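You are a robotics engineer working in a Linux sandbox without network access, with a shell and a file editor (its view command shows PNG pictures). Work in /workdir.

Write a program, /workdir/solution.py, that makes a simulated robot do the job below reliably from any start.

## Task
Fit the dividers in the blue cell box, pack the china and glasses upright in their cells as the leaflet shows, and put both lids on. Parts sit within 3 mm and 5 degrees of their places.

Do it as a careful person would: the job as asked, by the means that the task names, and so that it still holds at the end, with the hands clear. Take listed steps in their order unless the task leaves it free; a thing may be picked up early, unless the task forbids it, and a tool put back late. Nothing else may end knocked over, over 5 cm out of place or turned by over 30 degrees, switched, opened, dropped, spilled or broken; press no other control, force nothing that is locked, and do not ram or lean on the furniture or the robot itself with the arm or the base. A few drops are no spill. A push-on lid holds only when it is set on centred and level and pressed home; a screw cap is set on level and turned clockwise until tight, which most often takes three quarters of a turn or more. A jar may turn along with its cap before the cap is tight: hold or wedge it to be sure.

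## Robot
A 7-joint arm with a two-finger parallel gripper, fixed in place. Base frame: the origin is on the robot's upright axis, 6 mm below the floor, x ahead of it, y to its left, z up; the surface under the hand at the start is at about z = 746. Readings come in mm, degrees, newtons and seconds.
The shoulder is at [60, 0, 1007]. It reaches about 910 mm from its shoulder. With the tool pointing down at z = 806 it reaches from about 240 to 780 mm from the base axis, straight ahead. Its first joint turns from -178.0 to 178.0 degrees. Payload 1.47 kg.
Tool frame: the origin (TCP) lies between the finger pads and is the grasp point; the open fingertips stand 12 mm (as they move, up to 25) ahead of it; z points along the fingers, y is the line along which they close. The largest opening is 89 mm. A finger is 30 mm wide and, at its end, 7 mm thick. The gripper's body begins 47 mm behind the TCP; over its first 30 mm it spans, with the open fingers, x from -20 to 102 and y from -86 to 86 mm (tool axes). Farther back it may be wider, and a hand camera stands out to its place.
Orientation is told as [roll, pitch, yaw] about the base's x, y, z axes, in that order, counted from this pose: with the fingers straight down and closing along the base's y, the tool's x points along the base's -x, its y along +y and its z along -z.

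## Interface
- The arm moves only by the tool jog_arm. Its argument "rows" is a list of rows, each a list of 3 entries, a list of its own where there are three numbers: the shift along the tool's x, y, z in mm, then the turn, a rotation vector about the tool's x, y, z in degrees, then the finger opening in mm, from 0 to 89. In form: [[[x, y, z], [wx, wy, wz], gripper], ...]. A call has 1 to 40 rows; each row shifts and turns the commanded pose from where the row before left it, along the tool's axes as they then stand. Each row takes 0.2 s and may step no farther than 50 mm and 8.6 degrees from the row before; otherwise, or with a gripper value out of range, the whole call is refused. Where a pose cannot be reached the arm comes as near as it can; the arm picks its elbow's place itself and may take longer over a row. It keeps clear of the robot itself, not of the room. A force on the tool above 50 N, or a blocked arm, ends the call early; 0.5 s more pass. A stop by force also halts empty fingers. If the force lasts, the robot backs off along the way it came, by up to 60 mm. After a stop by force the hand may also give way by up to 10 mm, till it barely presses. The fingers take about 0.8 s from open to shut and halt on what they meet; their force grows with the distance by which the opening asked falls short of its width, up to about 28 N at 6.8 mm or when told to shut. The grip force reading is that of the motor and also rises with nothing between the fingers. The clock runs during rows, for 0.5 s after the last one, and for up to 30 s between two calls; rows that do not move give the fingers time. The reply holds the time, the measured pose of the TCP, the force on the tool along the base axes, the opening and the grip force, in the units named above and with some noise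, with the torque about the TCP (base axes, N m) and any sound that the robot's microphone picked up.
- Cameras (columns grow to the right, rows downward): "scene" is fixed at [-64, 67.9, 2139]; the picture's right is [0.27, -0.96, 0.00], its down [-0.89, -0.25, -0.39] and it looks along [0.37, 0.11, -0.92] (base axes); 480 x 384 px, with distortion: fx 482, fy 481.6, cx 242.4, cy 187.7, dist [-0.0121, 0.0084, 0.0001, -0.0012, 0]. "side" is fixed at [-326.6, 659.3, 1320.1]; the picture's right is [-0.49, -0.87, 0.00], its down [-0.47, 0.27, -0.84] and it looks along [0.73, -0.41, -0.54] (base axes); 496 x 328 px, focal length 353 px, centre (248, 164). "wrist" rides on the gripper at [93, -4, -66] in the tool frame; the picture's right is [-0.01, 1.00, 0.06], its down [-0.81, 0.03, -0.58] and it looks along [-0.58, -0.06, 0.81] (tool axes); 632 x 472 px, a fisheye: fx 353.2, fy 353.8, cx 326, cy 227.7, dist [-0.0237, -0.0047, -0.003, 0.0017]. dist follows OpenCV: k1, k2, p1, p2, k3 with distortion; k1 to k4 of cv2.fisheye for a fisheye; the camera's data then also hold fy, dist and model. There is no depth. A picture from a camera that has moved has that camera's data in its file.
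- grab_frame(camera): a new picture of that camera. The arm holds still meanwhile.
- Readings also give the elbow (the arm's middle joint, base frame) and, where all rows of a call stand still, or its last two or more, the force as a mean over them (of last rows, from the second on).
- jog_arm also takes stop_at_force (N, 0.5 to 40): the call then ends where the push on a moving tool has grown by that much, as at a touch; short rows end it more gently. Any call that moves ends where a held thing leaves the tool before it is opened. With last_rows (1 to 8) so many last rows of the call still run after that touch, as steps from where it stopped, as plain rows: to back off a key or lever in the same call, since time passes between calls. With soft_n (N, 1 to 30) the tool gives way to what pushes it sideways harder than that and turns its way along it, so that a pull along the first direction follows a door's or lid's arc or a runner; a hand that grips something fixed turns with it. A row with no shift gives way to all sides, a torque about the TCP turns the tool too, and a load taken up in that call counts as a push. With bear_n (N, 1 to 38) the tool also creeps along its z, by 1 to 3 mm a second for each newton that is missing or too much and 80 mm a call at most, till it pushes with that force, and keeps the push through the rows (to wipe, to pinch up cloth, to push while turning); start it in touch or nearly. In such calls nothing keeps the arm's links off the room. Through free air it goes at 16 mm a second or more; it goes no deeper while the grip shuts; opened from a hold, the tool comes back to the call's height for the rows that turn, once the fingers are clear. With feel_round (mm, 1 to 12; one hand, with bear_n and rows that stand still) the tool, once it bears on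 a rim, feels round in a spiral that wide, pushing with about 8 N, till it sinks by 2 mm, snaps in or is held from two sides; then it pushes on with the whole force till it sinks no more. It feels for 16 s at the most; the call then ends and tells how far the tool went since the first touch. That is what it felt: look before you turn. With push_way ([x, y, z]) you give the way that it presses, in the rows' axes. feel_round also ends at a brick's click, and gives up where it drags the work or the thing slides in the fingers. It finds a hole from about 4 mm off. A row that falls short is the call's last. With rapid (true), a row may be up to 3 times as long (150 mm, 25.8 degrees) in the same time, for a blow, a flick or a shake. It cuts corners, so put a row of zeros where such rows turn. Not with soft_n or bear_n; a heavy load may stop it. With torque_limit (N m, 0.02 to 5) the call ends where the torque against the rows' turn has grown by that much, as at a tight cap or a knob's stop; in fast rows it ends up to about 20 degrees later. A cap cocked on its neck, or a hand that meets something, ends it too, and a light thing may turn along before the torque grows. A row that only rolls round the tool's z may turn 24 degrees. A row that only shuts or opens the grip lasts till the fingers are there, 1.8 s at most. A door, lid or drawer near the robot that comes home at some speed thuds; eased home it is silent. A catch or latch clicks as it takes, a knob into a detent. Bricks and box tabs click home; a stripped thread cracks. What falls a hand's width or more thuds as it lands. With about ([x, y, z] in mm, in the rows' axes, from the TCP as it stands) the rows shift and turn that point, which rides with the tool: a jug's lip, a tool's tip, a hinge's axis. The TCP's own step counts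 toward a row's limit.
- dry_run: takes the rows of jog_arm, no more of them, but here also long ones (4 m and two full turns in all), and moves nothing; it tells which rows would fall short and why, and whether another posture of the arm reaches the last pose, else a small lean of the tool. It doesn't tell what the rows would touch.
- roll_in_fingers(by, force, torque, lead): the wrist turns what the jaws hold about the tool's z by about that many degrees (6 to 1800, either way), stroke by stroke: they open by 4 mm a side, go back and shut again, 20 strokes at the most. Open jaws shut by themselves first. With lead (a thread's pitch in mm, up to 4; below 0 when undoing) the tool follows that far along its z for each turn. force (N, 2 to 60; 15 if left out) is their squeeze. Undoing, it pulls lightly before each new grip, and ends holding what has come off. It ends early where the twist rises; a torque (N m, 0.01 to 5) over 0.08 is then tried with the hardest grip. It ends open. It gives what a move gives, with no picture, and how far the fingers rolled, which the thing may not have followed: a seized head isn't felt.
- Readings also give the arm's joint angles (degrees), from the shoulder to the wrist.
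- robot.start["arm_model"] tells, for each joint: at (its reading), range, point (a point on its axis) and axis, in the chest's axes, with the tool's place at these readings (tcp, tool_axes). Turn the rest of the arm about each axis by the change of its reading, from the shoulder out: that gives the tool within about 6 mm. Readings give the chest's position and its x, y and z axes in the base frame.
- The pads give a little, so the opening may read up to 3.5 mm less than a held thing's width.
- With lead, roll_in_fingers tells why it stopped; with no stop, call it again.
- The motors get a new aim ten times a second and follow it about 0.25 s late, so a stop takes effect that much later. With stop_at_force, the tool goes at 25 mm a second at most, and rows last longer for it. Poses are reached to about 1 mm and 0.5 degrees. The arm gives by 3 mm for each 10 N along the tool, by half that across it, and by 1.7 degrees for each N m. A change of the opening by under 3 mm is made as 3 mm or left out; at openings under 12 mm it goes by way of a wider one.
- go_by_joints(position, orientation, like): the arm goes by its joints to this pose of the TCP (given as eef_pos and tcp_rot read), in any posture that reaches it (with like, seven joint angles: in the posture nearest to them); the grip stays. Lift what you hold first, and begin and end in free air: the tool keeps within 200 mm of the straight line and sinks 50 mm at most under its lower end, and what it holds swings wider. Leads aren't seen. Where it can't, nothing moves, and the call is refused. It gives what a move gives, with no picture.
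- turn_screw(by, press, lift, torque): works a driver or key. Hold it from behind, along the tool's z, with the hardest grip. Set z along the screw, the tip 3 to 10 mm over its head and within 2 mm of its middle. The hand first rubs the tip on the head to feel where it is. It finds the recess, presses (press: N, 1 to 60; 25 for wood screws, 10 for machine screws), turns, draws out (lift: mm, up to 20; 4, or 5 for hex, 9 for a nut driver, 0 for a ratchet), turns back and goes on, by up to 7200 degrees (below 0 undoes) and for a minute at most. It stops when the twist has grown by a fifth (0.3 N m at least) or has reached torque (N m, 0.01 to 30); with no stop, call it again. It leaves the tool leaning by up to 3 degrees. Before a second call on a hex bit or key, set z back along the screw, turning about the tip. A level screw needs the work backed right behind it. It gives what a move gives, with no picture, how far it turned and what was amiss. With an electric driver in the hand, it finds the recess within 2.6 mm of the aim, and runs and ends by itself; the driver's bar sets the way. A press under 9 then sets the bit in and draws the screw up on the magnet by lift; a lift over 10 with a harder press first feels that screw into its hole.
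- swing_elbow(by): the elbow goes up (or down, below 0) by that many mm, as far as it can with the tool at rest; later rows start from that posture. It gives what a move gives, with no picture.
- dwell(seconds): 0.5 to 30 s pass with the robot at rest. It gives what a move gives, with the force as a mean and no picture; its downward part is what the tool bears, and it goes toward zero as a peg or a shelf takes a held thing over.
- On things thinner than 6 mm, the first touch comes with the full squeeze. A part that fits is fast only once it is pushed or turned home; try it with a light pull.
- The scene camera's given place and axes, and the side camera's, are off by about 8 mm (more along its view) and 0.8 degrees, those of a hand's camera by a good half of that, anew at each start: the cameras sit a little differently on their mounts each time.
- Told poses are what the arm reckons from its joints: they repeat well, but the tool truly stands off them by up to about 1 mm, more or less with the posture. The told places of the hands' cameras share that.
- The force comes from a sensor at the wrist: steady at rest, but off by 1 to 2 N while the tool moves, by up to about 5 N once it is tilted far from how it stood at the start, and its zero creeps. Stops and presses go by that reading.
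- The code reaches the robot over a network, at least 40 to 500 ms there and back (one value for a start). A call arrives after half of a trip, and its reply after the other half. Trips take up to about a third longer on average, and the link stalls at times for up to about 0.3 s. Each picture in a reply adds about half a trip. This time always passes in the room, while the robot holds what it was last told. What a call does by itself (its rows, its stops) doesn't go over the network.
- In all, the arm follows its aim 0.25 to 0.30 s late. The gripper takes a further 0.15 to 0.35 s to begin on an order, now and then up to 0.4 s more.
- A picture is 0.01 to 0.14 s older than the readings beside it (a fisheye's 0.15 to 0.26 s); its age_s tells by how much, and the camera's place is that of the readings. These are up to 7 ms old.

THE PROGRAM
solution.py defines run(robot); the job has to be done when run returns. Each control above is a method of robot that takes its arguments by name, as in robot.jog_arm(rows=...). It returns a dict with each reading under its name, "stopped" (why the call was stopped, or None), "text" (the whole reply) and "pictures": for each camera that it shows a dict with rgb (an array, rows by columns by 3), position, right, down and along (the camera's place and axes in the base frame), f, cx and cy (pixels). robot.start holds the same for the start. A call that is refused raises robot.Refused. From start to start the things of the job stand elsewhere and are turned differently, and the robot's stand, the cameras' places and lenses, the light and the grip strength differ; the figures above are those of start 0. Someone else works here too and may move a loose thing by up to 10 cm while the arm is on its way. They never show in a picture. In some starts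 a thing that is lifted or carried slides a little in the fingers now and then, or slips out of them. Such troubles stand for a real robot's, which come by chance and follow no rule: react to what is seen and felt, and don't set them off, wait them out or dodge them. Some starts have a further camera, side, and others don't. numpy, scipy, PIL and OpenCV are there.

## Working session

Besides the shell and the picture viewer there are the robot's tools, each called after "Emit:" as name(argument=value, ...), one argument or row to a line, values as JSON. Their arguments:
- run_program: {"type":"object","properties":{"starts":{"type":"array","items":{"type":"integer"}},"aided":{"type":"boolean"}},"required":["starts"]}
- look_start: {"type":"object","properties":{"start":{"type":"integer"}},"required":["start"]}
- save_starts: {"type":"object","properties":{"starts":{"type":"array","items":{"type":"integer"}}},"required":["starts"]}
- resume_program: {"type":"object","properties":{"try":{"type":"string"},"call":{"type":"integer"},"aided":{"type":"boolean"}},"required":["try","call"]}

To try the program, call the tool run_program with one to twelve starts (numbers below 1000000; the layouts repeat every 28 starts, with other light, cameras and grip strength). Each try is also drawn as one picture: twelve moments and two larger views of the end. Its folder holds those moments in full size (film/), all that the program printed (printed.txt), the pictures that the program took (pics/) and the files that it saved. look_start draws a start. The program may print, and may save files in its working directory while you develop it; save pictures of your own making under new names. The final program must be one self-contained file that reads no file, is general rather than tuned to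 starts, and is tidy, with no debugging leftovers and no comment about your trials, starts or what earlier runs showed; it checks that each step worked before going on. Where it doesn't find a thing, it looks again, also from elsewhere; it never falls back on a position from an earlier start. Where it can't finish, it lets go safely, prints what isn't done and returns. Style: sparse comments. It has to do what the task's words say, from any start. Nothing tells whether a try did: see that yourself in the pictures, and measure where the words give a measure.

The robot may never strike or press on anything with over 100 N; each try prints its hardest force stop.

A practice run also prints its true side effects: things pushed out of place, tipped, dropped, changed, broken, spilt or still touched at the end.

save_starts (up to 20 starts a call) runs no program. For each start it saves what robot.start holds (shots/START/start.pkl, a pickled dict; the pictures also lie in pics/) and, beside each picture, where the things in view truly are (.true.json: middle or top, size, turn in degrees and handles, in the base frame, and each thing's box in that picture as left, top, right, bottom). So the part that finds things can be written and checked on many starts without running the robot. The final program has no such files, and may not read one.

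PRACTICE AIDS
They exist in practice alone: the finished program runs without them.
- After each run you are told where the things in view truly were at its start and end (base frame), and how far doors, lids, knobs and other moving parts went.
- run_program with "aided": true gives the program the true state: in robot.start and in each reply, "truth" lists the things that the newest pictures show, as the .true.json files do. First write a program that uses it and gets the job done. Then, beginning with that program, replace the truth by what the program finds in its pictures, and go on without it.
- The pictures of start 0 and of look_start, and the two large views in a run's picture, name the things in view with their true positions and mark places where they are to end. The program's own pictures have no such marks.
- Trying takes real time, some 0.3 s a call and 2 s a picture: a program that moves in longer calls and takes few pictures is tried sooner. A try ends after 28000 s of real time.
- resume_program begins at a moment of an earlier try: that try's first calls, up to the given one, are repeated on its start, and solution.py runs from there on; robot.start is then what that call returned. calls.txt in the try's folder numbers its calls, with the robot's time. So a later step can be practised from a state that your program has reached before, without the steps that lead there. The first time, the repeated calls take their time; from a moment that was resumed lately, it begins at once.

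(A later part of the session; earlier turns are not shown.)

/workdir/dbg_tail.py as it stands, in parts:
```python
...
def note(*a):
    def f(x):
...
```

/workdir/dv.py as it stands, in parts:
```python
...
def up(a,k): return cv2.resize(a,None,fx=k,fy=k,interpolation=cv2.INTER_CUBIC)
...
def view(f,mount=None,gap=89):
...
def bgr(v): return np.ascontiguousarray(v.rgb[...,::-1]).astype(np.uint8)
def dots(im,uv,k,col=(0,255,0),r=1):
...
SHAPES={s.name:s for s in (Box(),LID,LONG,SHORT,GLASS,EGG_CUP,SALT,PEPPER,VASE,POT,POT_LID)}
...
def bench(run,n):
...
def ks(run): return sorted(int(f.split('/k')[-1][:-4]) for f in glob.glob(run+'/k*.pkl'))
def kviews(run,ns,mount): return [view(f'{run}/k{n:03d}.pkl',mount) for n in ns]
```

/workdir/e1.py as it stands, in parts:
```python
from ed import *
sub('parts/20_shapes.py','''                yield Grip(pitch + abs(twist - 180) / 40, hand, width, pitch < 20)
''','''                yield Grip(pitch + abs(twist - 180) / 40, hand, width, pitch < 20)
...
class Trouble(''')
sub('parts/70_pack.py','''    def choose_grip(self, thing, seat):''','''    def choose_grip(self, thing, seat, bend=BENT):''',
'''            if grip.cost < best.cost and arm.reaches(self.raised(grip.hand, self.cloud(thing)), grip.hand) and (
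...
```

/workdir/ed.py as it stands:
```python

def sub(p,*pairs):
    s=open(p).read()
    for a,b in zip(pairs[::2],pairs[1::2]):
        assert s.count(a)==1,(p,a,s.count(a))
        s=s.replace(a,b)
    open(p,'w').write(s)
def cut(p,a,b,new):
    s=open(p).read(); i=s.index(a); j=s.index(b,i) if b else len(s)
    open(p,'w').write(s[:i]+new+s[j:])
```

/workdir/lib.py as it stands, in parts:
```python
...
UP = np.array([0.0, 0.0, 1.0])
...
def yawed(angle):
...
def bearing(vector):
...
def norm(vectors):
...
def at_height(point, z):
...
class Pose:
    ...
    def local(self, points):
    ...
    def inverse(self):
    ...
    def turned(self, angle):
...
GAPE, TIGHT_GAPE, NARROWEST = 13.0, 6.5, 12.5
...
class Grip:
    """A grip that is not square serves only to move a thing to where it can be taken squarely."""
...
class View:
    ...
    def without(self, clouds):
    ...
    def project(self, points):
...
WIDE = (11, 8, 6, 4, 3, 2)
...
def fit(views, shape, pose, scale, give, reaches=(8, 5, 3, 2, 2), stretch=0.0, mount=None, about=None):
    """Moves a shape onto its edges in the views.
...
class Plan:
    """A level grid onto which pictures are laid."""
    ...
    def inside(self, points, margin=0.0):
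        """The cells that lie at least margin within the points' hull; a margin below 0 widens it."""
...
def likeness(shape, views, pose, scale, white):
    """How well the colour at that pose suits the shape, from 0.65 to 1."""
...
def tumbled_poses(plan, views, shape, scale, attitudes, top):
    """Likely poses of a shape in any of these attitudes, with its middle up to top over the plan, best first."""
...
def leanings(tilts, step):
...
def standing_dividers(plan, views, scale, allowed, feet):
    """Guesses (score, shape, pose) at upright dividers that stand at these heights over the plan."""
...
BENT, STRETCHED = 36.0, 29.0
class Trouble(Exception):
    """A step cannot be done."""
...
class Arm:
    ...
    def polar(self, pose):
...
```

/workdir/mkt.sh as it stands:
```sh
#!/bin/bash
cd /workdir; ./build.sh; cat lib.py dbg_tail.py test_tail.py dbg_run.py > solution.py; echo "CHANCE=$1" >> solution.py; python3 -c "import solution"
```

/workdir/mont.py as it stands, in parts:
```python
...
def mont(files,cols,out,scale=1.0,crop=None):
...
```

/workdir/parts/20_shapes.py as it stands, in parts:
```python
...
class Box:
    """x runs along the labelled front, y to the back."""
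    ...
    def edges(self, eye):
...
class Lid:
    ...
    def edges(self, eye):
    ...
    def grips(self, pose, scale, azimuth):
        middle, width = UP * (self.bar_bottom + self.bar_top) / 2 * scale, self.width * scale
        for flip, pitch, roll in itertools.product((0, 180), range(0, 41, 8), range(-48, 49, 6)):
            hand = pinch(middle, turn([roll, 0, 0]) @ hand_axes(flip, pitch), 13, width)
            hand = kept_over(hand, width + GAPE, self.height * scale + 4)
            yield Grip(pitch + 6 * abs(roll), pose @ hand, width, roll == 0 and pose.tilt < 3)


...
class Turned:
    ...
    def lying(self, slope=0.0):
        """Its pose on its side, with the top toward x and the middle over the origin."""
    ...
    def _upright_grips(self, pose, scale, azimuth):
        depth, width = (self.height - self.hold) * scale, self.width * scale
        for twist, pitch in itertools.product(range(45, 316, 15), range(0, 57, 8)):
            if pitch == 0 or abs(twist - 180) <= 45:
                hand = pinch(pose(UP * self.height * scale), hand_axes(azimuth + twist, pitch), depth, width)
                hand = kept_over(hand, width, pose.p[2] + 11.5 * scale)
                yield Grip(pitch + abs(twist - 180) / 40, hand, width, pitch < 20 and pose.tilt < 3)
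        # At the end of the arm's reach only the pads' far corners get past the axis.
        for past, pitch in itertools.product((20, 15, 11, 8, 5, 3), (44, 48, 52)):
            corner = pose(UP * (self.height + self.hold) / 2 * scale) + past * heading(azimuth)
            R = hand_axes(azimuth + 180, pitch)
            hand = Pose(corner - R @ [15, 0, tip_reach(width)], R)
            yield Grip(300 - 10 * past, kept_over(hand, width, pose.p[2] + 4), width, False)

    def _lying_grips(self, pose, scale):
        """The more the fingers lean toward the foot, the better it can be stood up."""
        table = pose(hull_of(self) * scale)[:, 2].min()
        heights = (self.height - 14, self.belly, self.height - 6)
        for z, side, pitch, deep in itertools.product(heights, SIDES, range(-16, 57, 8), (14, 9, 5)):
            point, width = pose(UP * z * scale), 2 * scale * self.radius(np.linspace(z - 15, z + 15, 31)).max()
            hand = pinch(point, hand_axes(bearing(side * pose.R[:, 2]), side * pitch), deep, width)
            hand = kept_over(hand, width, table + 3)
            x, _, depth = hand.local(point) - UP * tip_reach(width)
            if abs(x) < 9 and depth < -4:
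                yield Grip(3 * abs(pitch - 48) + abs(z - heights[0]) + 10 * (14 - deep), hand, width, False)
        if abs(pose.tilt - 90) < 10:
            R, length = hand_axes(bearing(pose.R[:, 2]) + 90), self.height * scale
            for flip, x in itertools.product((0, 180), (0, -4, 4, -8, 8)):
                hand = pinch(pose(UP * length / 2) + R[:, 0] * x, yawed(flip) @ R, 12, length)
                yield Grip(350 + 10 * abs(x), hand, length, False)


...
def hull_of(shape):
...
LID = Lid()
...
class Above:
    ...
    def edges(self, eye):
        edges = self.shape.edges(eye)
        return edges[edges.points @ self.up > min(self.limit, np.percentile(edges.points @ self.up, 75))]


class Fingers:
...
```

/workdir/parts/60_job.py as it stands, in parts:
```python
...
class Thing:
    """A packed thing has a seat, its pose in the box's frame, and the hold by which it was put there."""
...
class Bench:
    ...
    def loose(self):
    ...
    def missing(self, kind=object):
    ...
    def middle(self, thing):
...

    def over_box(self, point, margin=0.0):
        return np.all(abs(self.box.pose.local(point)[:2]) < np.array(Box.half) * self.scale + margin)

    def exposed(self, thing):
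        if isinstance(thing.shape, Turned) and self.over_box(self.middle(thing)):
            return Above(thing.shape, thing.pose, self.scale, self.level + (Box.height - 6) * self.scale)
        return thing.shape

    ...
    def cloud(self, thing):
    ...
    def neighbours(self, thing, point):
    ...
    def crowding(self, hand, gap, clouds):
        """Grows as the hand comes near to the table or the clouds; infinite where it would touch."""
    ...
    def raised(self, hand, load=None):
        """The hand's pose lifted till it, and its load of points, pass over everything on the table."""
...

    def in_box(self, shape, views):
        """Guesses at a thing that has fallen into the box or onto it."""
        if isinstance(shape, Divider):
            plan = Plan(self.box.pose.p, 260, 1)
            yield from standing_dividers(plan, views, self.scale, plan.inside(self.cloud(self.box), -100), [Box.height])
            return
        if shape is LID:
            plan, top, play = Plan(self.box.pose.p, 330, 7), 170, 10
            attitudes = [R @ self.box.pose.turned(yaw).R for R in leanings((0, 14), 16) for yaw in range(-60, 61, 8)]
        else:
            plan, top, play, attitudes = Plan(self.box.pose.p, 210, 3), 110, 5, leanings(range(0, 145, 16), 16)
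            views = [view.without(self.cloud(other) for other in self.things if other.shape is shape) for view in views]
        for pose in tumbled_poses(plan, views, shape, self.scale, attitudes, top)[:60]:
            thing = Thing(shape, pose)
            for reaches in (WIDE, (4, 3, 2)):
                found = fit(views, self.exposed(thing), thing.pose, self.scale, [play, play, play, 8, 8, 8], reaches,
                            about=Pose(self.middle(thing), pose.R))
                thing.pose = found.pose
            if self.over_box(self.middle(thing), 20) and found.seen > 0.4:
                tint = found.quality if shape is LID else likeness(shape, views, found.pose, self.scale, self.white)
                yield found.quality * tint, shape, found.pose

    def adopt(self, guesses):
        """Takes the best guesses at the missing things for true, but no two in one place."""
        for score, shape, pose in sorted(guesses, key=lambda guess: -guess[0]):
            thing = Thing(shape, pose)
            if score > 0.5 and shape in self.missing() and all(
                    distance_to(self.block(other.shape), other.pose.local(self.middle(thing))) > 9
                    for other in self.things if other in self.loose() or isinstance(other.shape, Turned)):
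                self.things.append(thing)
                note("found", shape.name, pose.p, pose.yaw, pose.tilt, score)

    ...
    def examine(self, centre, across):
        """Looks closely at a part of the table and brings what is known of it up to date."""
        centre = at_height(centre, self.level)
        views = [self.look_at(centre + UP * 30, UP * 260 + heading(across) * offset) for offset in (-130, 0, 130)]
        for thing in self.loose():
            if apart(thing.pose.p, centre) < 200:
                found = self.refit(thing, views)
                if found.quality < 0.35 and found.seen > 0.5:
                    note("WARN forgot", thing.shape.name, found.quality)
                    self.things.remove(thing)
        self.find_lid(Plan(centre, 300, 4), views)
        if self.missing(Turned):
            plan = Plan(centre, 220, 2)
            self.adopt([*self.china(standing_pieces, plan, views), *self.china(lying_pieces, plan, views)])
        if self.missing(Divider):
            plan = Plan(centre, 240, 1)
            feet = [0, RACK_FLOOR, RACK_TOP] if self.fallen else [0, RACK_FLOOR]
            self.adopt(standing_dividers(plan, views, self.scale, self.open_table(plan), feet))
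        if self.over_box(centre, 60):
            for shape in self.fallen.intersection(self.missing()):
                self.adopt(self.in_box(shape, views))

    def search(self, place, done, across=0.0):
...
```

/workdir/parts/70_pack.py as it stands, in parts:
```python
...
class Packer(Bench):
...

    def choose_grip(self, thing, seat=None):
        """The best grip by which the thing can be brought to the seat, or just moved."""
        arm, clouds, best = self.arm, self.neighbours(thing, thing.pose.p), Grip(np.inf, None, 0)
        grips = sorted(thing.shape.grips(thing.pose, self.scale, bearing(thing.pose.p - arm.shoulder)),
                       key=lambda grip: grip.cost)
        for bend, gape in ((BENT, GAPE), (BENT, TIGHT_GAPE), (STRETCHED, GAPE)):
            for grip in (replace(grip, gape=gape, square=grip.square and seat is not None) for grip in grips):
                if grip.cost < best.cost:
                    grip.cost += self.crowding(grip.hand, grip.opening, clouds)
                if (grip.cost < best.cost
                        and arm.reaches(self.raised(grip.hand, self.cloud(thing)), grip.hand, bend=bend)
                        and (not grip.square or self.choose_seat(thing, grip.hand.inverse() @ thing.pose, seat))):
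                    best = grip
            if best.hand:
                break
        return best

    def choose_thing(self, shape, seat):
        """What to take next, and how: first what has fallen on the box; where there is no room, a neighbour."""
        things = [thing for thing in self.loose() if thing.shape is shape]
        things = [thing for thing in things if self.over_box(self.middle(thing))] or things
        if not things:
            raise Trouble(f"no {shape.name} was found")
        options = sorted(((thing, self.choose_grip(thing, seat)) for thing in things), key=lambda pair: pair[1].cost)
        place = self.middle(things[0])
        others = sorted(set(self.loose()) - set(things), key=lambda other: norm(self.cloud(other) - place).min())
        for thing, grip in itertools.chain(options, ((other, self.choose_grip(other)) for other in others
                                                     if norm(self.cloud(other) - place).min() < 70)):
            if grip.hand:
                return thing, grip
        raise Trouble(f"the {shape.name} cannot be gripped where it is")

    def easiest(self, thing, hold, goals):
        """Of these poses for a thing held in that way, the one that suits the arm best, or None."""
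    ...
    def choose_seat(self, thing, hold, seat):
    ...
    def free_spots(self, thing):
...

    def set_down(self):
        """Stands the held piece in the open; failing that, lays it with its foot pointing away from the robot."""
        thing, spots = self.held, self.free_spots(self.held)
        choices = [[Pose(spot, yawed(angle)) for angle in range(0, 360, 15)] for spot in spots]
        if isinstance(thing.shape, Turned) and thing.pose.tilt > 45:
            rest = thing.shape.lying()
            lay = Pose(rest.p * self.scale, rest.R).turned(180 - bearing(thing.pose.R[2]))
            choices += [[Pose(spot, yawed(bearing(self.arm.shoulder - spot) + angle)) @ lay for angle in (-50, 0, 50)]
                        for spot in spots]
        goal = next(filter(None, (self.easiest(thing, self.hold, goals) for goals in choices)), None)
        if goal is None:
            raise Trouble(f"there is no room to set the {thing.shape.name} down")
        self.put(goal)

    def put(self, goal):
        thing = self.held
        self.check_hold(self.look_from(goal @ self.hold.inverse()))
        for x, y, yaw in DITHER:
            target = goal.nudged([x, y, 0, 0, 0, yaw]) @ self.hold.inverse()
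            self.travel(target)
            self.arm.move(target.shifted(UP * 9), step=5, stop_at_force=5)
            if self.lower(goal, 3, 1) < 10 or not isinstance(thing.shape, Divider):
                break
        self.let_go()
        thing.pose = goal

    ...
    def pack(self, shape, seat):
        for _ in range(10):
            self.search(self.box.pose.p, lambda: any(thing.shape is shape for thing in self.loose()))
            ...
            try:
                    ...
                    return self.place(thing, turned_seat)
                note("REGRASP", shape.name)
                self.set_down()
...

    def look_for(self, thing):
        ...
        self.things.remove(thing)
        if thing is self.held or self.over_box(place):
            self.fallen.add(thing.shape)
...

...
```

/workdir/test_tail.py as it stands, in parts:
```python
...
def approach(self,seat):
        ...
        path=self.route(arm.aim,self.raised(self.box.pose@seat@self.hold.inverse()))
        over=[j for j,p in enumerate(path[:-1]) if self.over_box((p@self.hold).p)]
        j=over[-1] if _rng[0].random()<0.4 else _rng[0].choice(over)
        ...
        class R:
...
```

View /workdir/v/m1.png

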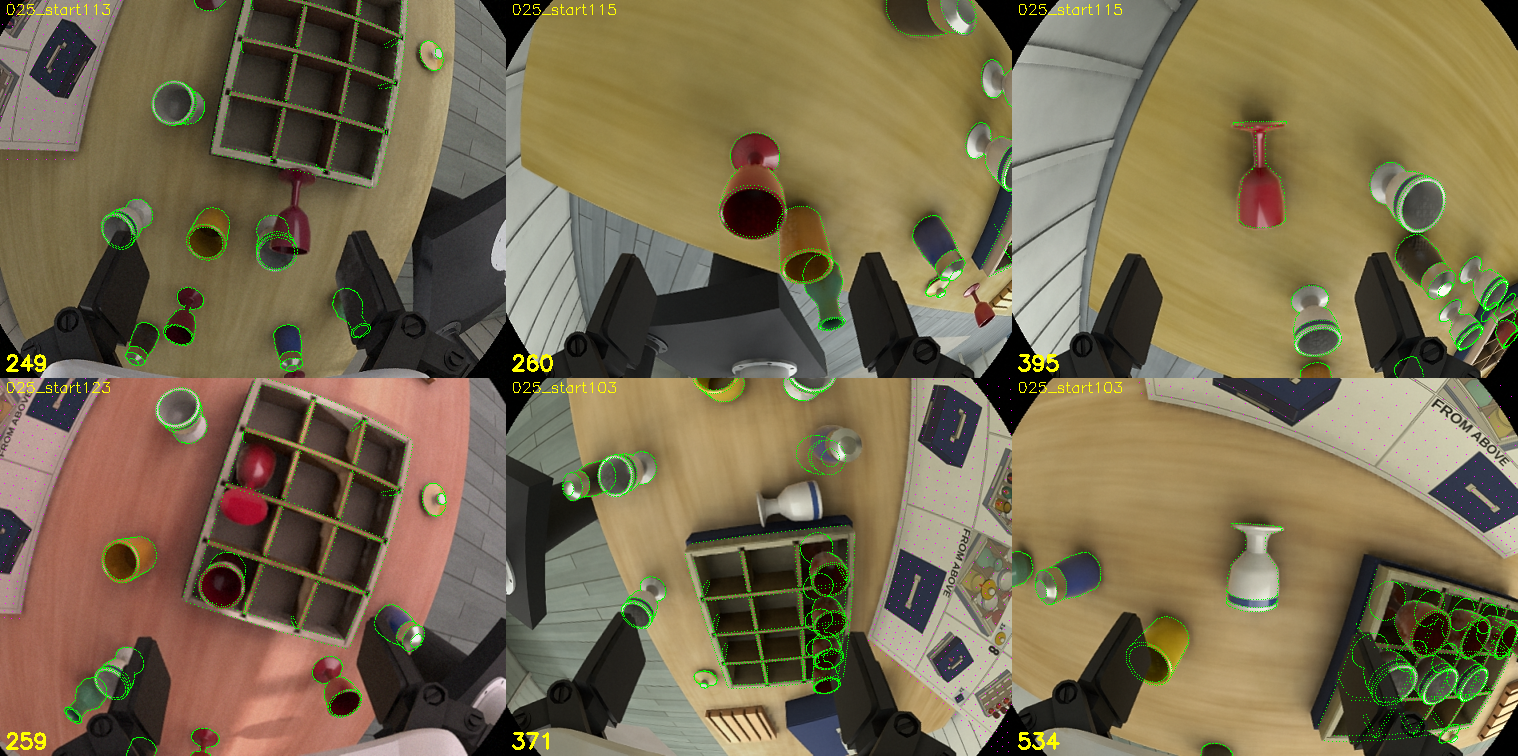

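```bash
cd /workdir && python3 - <<'E'
from ed import *
sub('parts/20_shapes.py','heights = (self.height - 14, self.belly, self.height - 6)','heights = (self.height - 14, self.belly, self.height - 6, 3)')
cut('parts/60_job.py','    def in_box(','    def adopt(','''    def tumbled(self, shape, centre, views):
        """Guesses at a thing that has fallen into the box, or onto or against something."""
        if isinstance(shape, Divider):
            plan = Plan(self.box.pose.p, 260, 1)
            yield from standing_dividers(plan, views, self.scale, plan.inside(self.cloud(self.box), -100), [Box.height])
            return
        if shape is LID:
            plan, top, play = Plan(centre, 330, 7), 170, 10
            attitudes = [R @ self.box.pose.turned(yaw).R for R in leanings((0, 14), 16) for yaw in range(-60, 61, 8)]
        else:
            plan, top, play, attitudes = Plan(centre, 200, 3), 110, 5, leanings(range(0, 181, 15), 16)
            views = [view.without(self.cloud(other) for other in self.things if other.shape is shape) for view in views]
        for pose in tumbled_poses(plan, views, shape, self.scale, attitudes, top)[:60]:
            thing = Thing(shape, pose)
            for reaches in (WIDE, (4, 3, 2)):
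                found = fit(views, self.exposed(thing), thing.pose, self.scale, [play, play, play, 8, 8, 8], reaches,
                            about=Pose(self.middle(thing), pose.R))
                thing.pose = found.pose
            if found.seen > 0.4 and self.cloud(thing)[:, 2].min() > self.level - 3:
                tint = 1 if shape is LID else likeness(shape, views, found.pose, self.scale, self.white)
                yield 0.85 * found.quality * tint, shape, found.pose

''')
sub('parts/60_job.py','''        if self.over_box(centre, 60):
            for shape in self.fallen.intersection(self.missing()):
                self.adopt(self.in_box(shape, views))
''','''        for shape in self.fallen.intersection(self.missing()):
            self.adopt(self.tumbled(shape, centre, views))
''','''    def over_box(self, point, margin=0.0):
        return np.all(abs(self.box.pose.local(point)[:2]) < np.array(Box.half) * self.scale + margin)
''','''    def over_box(self, thing):
        return (abs(self.box.pose.local(self.cloud(thing))[:, :2]) < np.array(Box.outer) * self.scale).all(1).any()
''','and self.over_box(self.middle(thing)):','and self.over_box(thing):')
sub('parts/70_pack.py','if self.over_box(self.middle(thing))] or things','if self.over_box(thing)] or things','or self.over_box(place):','or self.over_box(thing):',
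'for _ in range(10):','for _ in range(14):')
cut('parts/70_pack.py','    def set_down(','    def put(','''    def set_down(self):
        """Stands the held thing in the open; failing that, lays it where it is best taken to be stood up."""
        thing, spots = self.held, self.free_spots(self.held)
        for spot in spots:
            goal = self.easiest(thing, self.hold, [Pose(spot, yawed(angle)) for angle in range(0, 360, 15)])
            if goal:
                return self.put(goal)
        for share in (0, 0.3, 0.6) if isinstance(thing.shape, Turned) else ():
            rest = thing.shape.lying(share * (thing.pose.tilt - 90))
            lay = Pose(rest.p * self.scale, rest.R).turned(180 - bearing(thing.pose.R[2]))
            goals = [Pose(spot, yawed(bearing(self.arm.shoulder - spot) + angle)) @ lay
                     for spot in spots for angle in range(-90, 91, 30)]
            goals = [goal for goal in goals if self.easiest(thing, self.hold, [goal])]
            if goals:
                return self.put(min(goals, key=lambda goal: self.choose_grip(thing, goal).cost))
        raise Trouble(f"there is no room to set the {thing.shape.name} down")

''')
cut('parts/70_pack.py','    def choose_grip(','    def choose_thing(','''    def choose_grip(self, thing, pose, seat=None):
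        """The best grip by which the thing, at that pose, can be brought to the seat, or just moved."""
        arm, clouds, best = self.arm, self.neighbours(thing, pose.p), Grip(np.inf, None, 0)
        load = pose(hull_of(thing.shape) * self.scale)
        grips = sorted(thing.shape.grips(pose, self.scale, bearing(pose.p - arm.shoulder)), key=lambda grip: grip.cost)
        for bend, gape in ((BENT, GAPE), (BENT, TIGHT_GAPE), (STRETCHED, GAPE)):
            for grip in (replace(grip, gape=gape, square=grip.square and seat is not None) for grip in grips):
                if grip.cost < best.cost:
                    grip.cost += self.crowding(grip.hand, grip.opening, clouds)
                if (grip.cost < best.cost and arm.reaches(self.raised(grip.hand, load), grip.hand, bend=bend)
                        and (not grip.square or self.choose_seat(thing, grip.hand.inverse() @ pose, seat))):
                    best = grip
            if best.hand:
                break
        return best

''')
sub('parts/70_pack.py','''        options = sorted(((thing, self.choose_grip(thing, seat)) for thing in things), key=lambda pair: pair[1].cost)
        place = self.middle(things[0])
        others = sorted(set(self.loose()) - set(things), key=lambda other: norm(self.cloud(other) - place).min())
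        for thing, grip in itertools.chain(options, ((other, self.choose_grip(other)) for other in others
                                                     if norm(self.cloud(other) - place).min() < 70)):
            if grip.hand:
                return thing, grip
        raise Trouble(f"the {shape.name} cannot be gripped where it is")
''','''        grips = {thing: self.choose_grip(thing, thing.pose, seat) for thing in things}
        thing = min(things, key=lambda thing: grips[thing].cost)
        if grips[thing].hand:
            return thing, grips[thing]
        gaps = {other: norm(self.cloud(other) - self.middle(thing)).min() for other in self.loose()}
        for other in sorted(gaps, key=gaps.get):
            grip = self.choose_grip(other, other.pose)
            if gaps[other] < 70 and grip.hand:
                return other, grip
        raise Trouble(f"the {shape.name} cannot be gripped where it is")
''','note("REGRASP", shape.name)','note("REGRASP", thing.shape.name)')
E
./build.sh; cat > t64.py <<'E'
from dv import *
# t64.py run:shape:n1,n2,n3:x,y
ims=[]
for a in sys.argv[1:]:
    r,name,ns=a.split(':'); run=sorted(glob.glob('runs/*'+r))[-1]; n0=int(ns)
    K=[k for k in ks(run) if k>n0][:3]
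    b=bench(run,K[-1]); V=kviews(run,K,b.arm.mount); c=at_height(V[1].pose.p,b.level); sh=SHAPES[name]
    t=time.time(); G=sorted(b.tumbled(sh,c,V),key=lambda g:-g[0]); U=[]
    for g in G:
        if all(norm(g[2].p-u[2].p)>12 for u in U): U.append(g)
    print(a,'%.0fs'%(time.time()-t))
    for s,_,P in U[:3]: print('  ',round(s,2),b.box.pose.local(P(UP*sh.height/2*b.scale)),round(P.tilt))
    if not U: continue
    P=U[0][2]; th=Thing(sh,P); g=b.choose_grip(th,P); print('   grip',g.cost,g.gape,g.width,g.hand and b.arm.polar(g.hand))
    for v in V:
        im=up(bgr(v),2); dots(im,v.project(P(sh.edges(P.local(v.pose.p)/b.scale).points*b.scale)),2,(0,255,0),0); h=130 if isinstance(sh,Turned) else 390
        c=np.clip((v.project(P(UP*sh.height/2))*2).astype(int),[h,h],[im.shape[1]-h,im.shape[0]-h]); ims.append(cv2.resize(im[c[1]-h:c[1]+h,c[0]-h:c[0]+h],(260,260)))
mont(ims,6,'v/m1.png')
E
python3 t64.py 025_start113:glass:243 025_start115:glass:248 025_start115:glass:520 025_start123:glass:253 025_start103:glass:224 "025_start103:egg cup:362"
```

```text
025_start113:glass:243 7s
   0.66 [-151.56   -2.06   59.85] 52
   0.38 [-182.2    -5.44   49.7 ] 149
   0.34 [-143.77    1.67   72.16] 73
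   grip 14.886547414273274 13.0 36.592216969920436 [471.08  62.74 812.71  87.28   0.    48.    -0.  ]
025_start115:glass:248 7s
   0.83 [ 7.85 97.65 39.93] 138
   0.35 [ 9.77 96.68 38.18] 38
   0.35 [11.71 79.23 39.37] 13
   grip 187.1539146941513 13.0 38.3180863079512 [625.31  28.54 814.18 240.58  -0.   -24.     0.  ]
025_start115:glass:520 7s
   0.68 [60.71 75.47 85.14] 0
   0.48 [53.26 75.83 86.23] 13
   0.47 [61.2  75.02 83.84] 179
   grip 0.0 13.0 36.322352646078734 [657.92  25.25 862.96 180.03   0.     0.    -0.  ]
025_start123:glass:253 7s
   0.77 [ 9.74 57.19 41.9 ] 136
   0.39 [19.51 56.39 44.37] 165
   0.34 [ 8.29 58.08 39.84] 41
   grip 164.1599671370272 13.0 37.27526848682103 [583.62  16.69 820.47 291.65  -0.    48.     0.  ]
025_start103:glass:224 7s
   0.71 [-22.18  -5.76  43.65] 2
   0.59 [-15.32 -16.97  39.67] 158
   0.45 [  2.83 -14.78  43.3 ] 37
   grip 0.0 13.0 37.748659659653356 [568.24  24.46 830.42 180.2    0.     0.    -0.  ]
025_start103:egg cup:362 7s
   0.41 [-66.85 -58.1   27.6 ] 96
   0.41 [-83.09  52.76  48.62] 173
   0.32 [ 62.67 -59.11  28.76] 93
   grip 561.1213731722928 13.0 63.15641135365081 [508.57  29.23 779.   276.26   0.     0.     0.  ]/workdir/lib.py:368: RuntimeWarning: Mean of empty slice.
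  return Fit(*placed(state), state[7:], float(found / max(visible.sum(), 20)), float(visible.mean()))
numpy/_core/_methods.py:144: RuntimeWarning: invalid value encountered in scalar divide
  ret = ret.dtype.type(ret / rcount)
```

```bash
cd /workdir && python3 - <<'E'
from ed import *
sub('parts/20_shapes.py','''        edges = self.shape.edges(eye)
        return edges[edges.points @ self.up > min(self.limit, np.percentile(edges.points @ self.up, 75))]
''','''        edges = self.shape.edges(eye)
        heights = edges.points @ self.up
        return edges[heights >= min(self.limit, np.percentile(heights, 70))]
''','pitch < 20 and pose.tilt < 3','pitch < 20 and pose.tilt < 1','roll == 0 and pose.tilt < 3','roll == 0 and pose.tilt < 1')
sub('test_tail.py','self.over_box((p@self.hold).p)','np.all(abs(self.box.pose.local((p@self.hold).p)[:2])<np.array(Box.half)*self.scale)')
E
./mkt.sh "{k:0.4 for k in range(5,19)}"
```

```text
(no output)
```

Emit:
run_program(
  starts=[113,115,123,103],
)

```text
start 113: the program ran to its end; ended at 1393 s after 695 calls; force stops 0; side effects: none; picture: runs/026_start113/film.png
truly, at the start (base frame, mm): long divider middle [624.0, 155.0, 760.0], turned 154.0 degrees; long divider middle [602.0, 109.0, 760.0], turned 154.0 degrees; short divider middle [613.0, 132.0, 760.0], turned 154.0 degrees; short divider middle [591.0, 86.0, 760.0], turned 154.0 degrees; short divider middle [580.0, 64.0, 760.0], turned 154.0 degrees; cordial glass middle [-40.0, 478.0, 770.0], turned -102.0 degrees; cordial glass middle [194.0, 573.0, 770.0], turned -117.0 degrees; cordial glass middle [553.0, 415.0, 770.0], turned -40.0 degrees; cordial glass middle [216.0, 308.0, 770.0], turned 33.0 degrees; egg cup middle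 [332.0, 587.0, 763.0], turned 31.0 degrees; egg cup middle [-18.0, 660.0, 763.0], turned -15.0 degrees; egg cup middle [431.0, 480.0, 763.0], turned 58.0 degrees; egg cup middle [262.0, 434.0, 763.0], turned 166.0 degrees; salt shaker middle [85.0, 462.0, 768.0], turned -123.0 degrees; pepper shaker middle [145.0, 675.0, 768.0], turned 169.0 degrees; posy vase middle [124.0, 366.0, 770.0], turned 13.0 degrees
truly, at the end (base frame, mm): long divider middle [444.0, 356.0, 759.0], turned 150.0 degrees; long divider middle [417.0, 309.0, 759.0], turned -30.0 degrees; short divider middle [430.0, 332.0, 759.0], turned -120.0 degrees; short divider middle [478.0, 306.0, 759.0], turned -120.0 degrees; short divider middle [383.0, 359.0, 759.0], turned 60.0 degrees; cordial glass middle [296.0, 462.0, 772.0], turned -148.0 degrees; cordial glass middle [388.0, 419.0, 775.0], turned -140.0 degrees; cordial glass middle [435.0, 392.0, 775.0], turned -77.0 degrees; cordial glass middle [482.0, 365.0, 775.0], turned 83.0 degrees; egg cup middle [332.0, 587.0, 763.0], turned 31.0 degrees; egg cup middle [-18.0, 660.0, 763.0], turned -15.0 degrees; egg cup middle [431.0, 480.0, 763.0], turned 58.0 degrees; egg cup middle [258.0, 434.0, 763.0], turned 170.0 degrees; salt shaker middle [85.0, 462.0, 768.0], turned -123.0 degrees; pepper shaker middle [145.0, 675.0, 768.0], turned 169.0 degrees; posy vase middle [124.0, 366.0, 770.0], turned 13.0 degrees
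Stopped: the arm does not get to its place
Not packed: glass, egg cup, egg cup, egg cup, egg cup, salt shaker, pepper shaker, vase, pot, pot lid, box lid
#219 WARN test drop glass 1 [-82.1 55.0 151.0]
#219 GONE glass [387.6 421.2 919.8]
#268 WARN test drop glass 1 [-26.3 53.4 150.7]
#268 GONE glass [434.9 391.8 918.9]
#404 WARN refused it found no way there; nothing moved
#405 WARN refused it found no way there; nothing moved
#406 WARN refused it found no way there; nothing moved
#410 WARN refused it found no way there; nothing moved
#411 WARN refused it found no way there; nothing moved
#412 WARN refused it found no way there; nothing moved
#452 SLID glass [-9.6 -0.1 -2.0] [-1.8 -0.8 -0.0] 0.69
#452 REGRASP glass
#474 REGRASP glass
#542 GONE glass [325.5 457.7 769.6]
#669 WARN travel
#670 WARN refused it found no way there; nothing moved
#673 WARN travel
#674 WARN refused it found no way there; nothing moved
#675 WARN refused it found no way there; nothing moved
#676 WARN refused it found no way there; nothing moved
#677 WARN travel
#678 WARN refused it found no way there; nothing moved
#679 WARN refused it found no way there; nothing moved
#680 WARN refused it found no way there; nothing moved

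start 115: the program ran to its end; ended at 679 s after 381 calls; force stops 0; side effects: none; picture: runs/026_start115/film.png
truly, at the start (base frame, mm): long divider middle [690.0, -51.0, 762.0], turned 135.0 degrees; long divider middle [654.0, -86.0, 762.0], turned -45.0 degrees; short divider middle [672.0, -68.0, 762.0], turned 135.0 degrees; short divider middle [636.0, -103.0, 762.0], turned 135.0 degrees; short divider middle [619.0, -121.0, 762.0], turned 135.0 degrees; cordial glass middle [318.0, 355.0, 772.0], turned 123.0 degrees; cordial glass middle [83.0, 440.0, 772.0], turned -79.0 degrees; cordial glass middle [474.0, 50.0, 772.0], turned -173.0 degrees; cordial glass middle [211.0, 410.0, 772.0], turned -93.0 degrees; egg cup middle [423.0, 356.0, 766.0], turned 140.0 degrees; egg cup middle [653.0, 344.0, 766.0], turned 159.0 degrees; egg cup middle [345.0, 564.0, 766.0], turned 133.0 degrees; egg cup middle [450.0, 415.0, 766.0], turned -152.0 degrees; salt shaker middle [354.0, 266.0, 770.0], turned -39.0 degrees; pepper shaker middle [360.0, 484.0, 770.0], turned -174.0 degrees; posy vase middle [228.0, 271.0, 773.0], turned 5.0 degrees
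truly, at the end (base frame, mm): long divider middle [582.0, 248.0, 761.0], turned -14.0 degrees; long divider middle [569.0, 196.0, 761.0], turned -14.0 degrees; short divider middle [575.0, 222.0, 761.0], turned -104.0 degrees; short divider middle [523.0, 235.0, 761.0], turned -104.0 degrees; short divider middle [628.0, 209.0, 761.0], turned -104.0 degrees; cordial glass middle [816.0, 254.0, 753.0], turned -140.0 degrees; cordial glass middle [511.0, 294.0, 777.0], turned -128.0 degrees; cordial glass middle [615.0, 269.0, 777.0], turned -161.0 degrees; cordial glass middle [563.0, 282.0, 777.0], turned -141.0 degrees; egg cup middle [423.0, 356.0, 766.0], turned 140.0 degrees; egg cup middle [648.0, 343.0, 766.0], turned 153.0 degrees; egg cup middle [345.0, 564.0, 766.0], turned 133.0 degrees; egg cup middle [450.0, 415.0, 766.0], turned -152.0 degrees; salt shaker middle [354.0, 266.0, 770.0], turned -39.0 degrees; pepper shaker middle [360.0, 484.0, 770.0], turned -174.0 degrees; posy vase middle [228.0, 271.0, 773.0], turned 5.0 degrees
Stopped: the glass cannot be gripped where it is
Not packed: glass, egg cup, egg cup, egg cup, egg cup, salt shaker, pepper shaker, vase, pot, pot lid, box lid
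#250 WARN test drop glass 0 [-26.9 55.0 148.4]
#250 GONE glass [562.9 282.1 920.9]
#272 REGRASP glass
#348 REGRASP glass
#370 WARN test drop glass 0 [80.9 55.0 149.9]
#370 GONE glass [668.2 256.3 921.3]

start 123: the program ran to its end; ended at 1627 s after 837 calls; force stops 0; side effects: china salt on the floor; picture: runs/026_start123/film.png
truly, at the start (base frame, mm): long divider middle [733.0, -147.0, 771.0], turned 113.0 degrees; long divider middle [688.0, -166.0, 771.0], turned 113.0 degrees; short divider middle [710.0, -157.0, 771.0], turned 113.0 degrees; short divider middle [665.0, -175.0, 771.0], turned 113.0 degrees; short divider middle [643.0, -185.0, 771.0], turned 113.0 degrees; cordial glass middle [405.0, 208.0, 781.0], turned 72.0 degrees; cordial glass middle [406.0, 394.0, 781.0], turned 45.0 degrees; cordial glass middle [432.0, 312.0, 781.0], turned -162.0 degrees; cordial glass middle [331.0, 274.0, 781.0], turned 97.0 degrees; egg cup middle [552.0, 393.0, 774.0], turned -47.0 degrees; egg cup middle [257.0, 494.0, 774.0], turned 54.0 degrees; egg cup middle [365.0, 485.0, 774.0], turned 45.0 degrees; egg cup middle [717.0, 172.0, 774.0], turned -46.0 degrees; salt shaker middle [410.0, 114.0, 779.0], turned -36.0 degrees; pepper shaker middle [434.0, 488.0, 779.0], turned 11.0 degrees; posy vase middle [547.0, 469.0, 781.0], turned -177.0 degrees
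truly, at the end (base frame, mm): long divider middle [595.0, 150.0, 770.0], turned 125.0 degrees; long divider middle [552.0, 119.0, 770.0], turned 125.0 degrees; short divider middle [574.0, 134.0, 770.0], turned -145.0 degrees; short divider middle [604.0, 91.0, 770.0], turned -145.0 degrees; short divider middle [543.0, 176.0, 770.0], turned -144.0 degrees; cordial glass middle [633.0, 143.0, 786.0], turned 20.0 degrees; cordial glass middle [603.0, 185.0, 786.0], turned -21.0 degrees; cordial glass middle [664.0, 100.0, 786.0], turned 116.0 degrees; cordial glass middle [572.0, 229.0, 786.0], turned 76.0 degrees; egg cup middle [621.0, 69.0, 779.0], turned 61.0 degrees; egg cup middle [559.0, 155.0, 779.0], turned -28.0 degrees; egg cup middle [590.0, 112.0, 779.0], turned -111.0 degrees; egg cup middle [529.0, 199.0, 779.0], turned -23.0 degrees; salt shaker middle [409.0, 37.0, 39.0], turned 0.0 degrees; pepper shaker middle [434.0, 488.0, 779.0], turned 11.0 degrees; posy vase middle [547.0, 469.0, 781.0], turned -177.0 degrees
Stopped: no salt shaker was found
Not packed: salt shaker, pepper shaker, vase, pot, pot lid, box lid
#257 WARN test drop glass 0 [-26.4 53.1 145.6]
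#257 GONE glass [601.8 186.1 926.1]
#277 SLID glass [3.6 -1.3 0.5] [1.1 2.5 -0.0] 0.68
#277 REGRASP glass
#474 WARN test drop egg cup 2 [78.6 -1.2 138.2]
#474 GONE egg cup [618.6 69.3 918.8]
#535 WARN test drop salt shaker 1 [-78.8 -52.7 135.1]
#535 GONE salt shaker [485.9 166.8 923.8]
#565 GONE salt shaker [722.7 44.7 874.6]

start 103: the program ran to its end; ended at 1195 s after 642 calls; force stops 0; side effects: china pepper on the floor; picture: runs/026_start103/film.png
truly, at the start (base frame, mm): long divider middle [736.0, -67.0, 771.0], turned 134.0 degrees; long divider middle [699.0, -103.0, 771.0], turned 134.0 degrees; short divider middle [718.0, -85.0, 771.0], turned 134.0 degrees; short divider middle [680.0, -121.0, 771.0], turned 134.0 degrees; short divider middle [661.0, -138.0, 771.0], turned 134.0 degrees; cordial glass middle [486.0, 80.0, 782.0], turned -124.0 degrees; cordial glass middle [279.0, 474.0, 782.0], turned 97.0 degrees; cordial glass middle [476.0, 359.0, 782.0], turned -140.0 degrees; cordial glass middle [162.0, 537.0, 782.0], turned 121.0 degrees; egg cup middle [480.0, 479.0, 775.0], turned 123.0 degrees; egg cup middle [427.0, 161.0, 775.0], turned 65.0 degrees; egg cup middle [358.0, 314.0, 775.0], turned 155.0 degrees; egg cup middle [289.0, 384.0, 775.0], turned -65.0 degrees; salt shaker middle [530.0, 416.0, 780.0], turned -167.0 degrees; pepper shaker middle [309.0, 284.0, 780.0], turned 5.0 degrees; posy vase middle [302.0, 633.0, 782.0], turned 30.0 degrees
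truly, at the end (base frame, mm): long divider middle [617.0, 237.0, 770.0], turned 126.0 degrees; long divider middle [572.0, 204.0, 770.0], turned 126.0 degrees; short divider middle [594.0, 221.0, 770.0], turned -144.0 degrees; short divider middle [561.0, 266.0, 770.0], turned -144.0 degrees; short divider middle [627.0, 176.0, 770.0], turned -144.0 degrees; cordial glass middle [591.0, 321.0, 787.0], turned -103.0 degrees; cordial glass middle [656.0, 232.0, 787.0], turned 9.0 degrees; cordial glass middle [689.0, 187.0, 787.0], turned 164.0 degrees; cordial glass middle [623.0, 277.0, 787.0], turned 19.0 degrees; egg cup middle [578.0, 244.0, 780.0], turned -23.0 degrees; egg cup middle [611.0, 198.0, 780.0], turned -51.0 degrees; egg cup middle [644.0, 153.0, 780.0], turned -107.0 degrees; egg cup middle [545.0, 289.0, 780.0], turned -91.0 degrees; salt shaker middle [500.0, 256.0, 784.0], turned -178.0 degrees; pepper shaker middle [59.0, 250.0, 22.0], turned -146.0 degrees; posy vase middle [302.0, 633.0, 782.0], turned 30.0 degrees
Stopped: the pepper shaker cannot be gripped where it is
Not packed: pepper shaker, vase, pot, pot lid, box lid
#223 WARN test drop glass 1 [-84.8 56.3 155.1]
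#223 GONE glass [589.2 322.3 934.6]
#359 WARN test drop egg cup 1 [-83.9 0.3 144.0]
#359 GONE egg cup [545.3 288.8 924.2]
#463 REGRASP egg cup
#484 REGRASP egg cup
#558 GONE pepper shaker [310.3 283.9 822.4]
#582 WARN test drop pepper shaker 2 [-27.1 -56.1 143.1]
#582 GONE pepper shaker [533.3 209.9 931.6]
```

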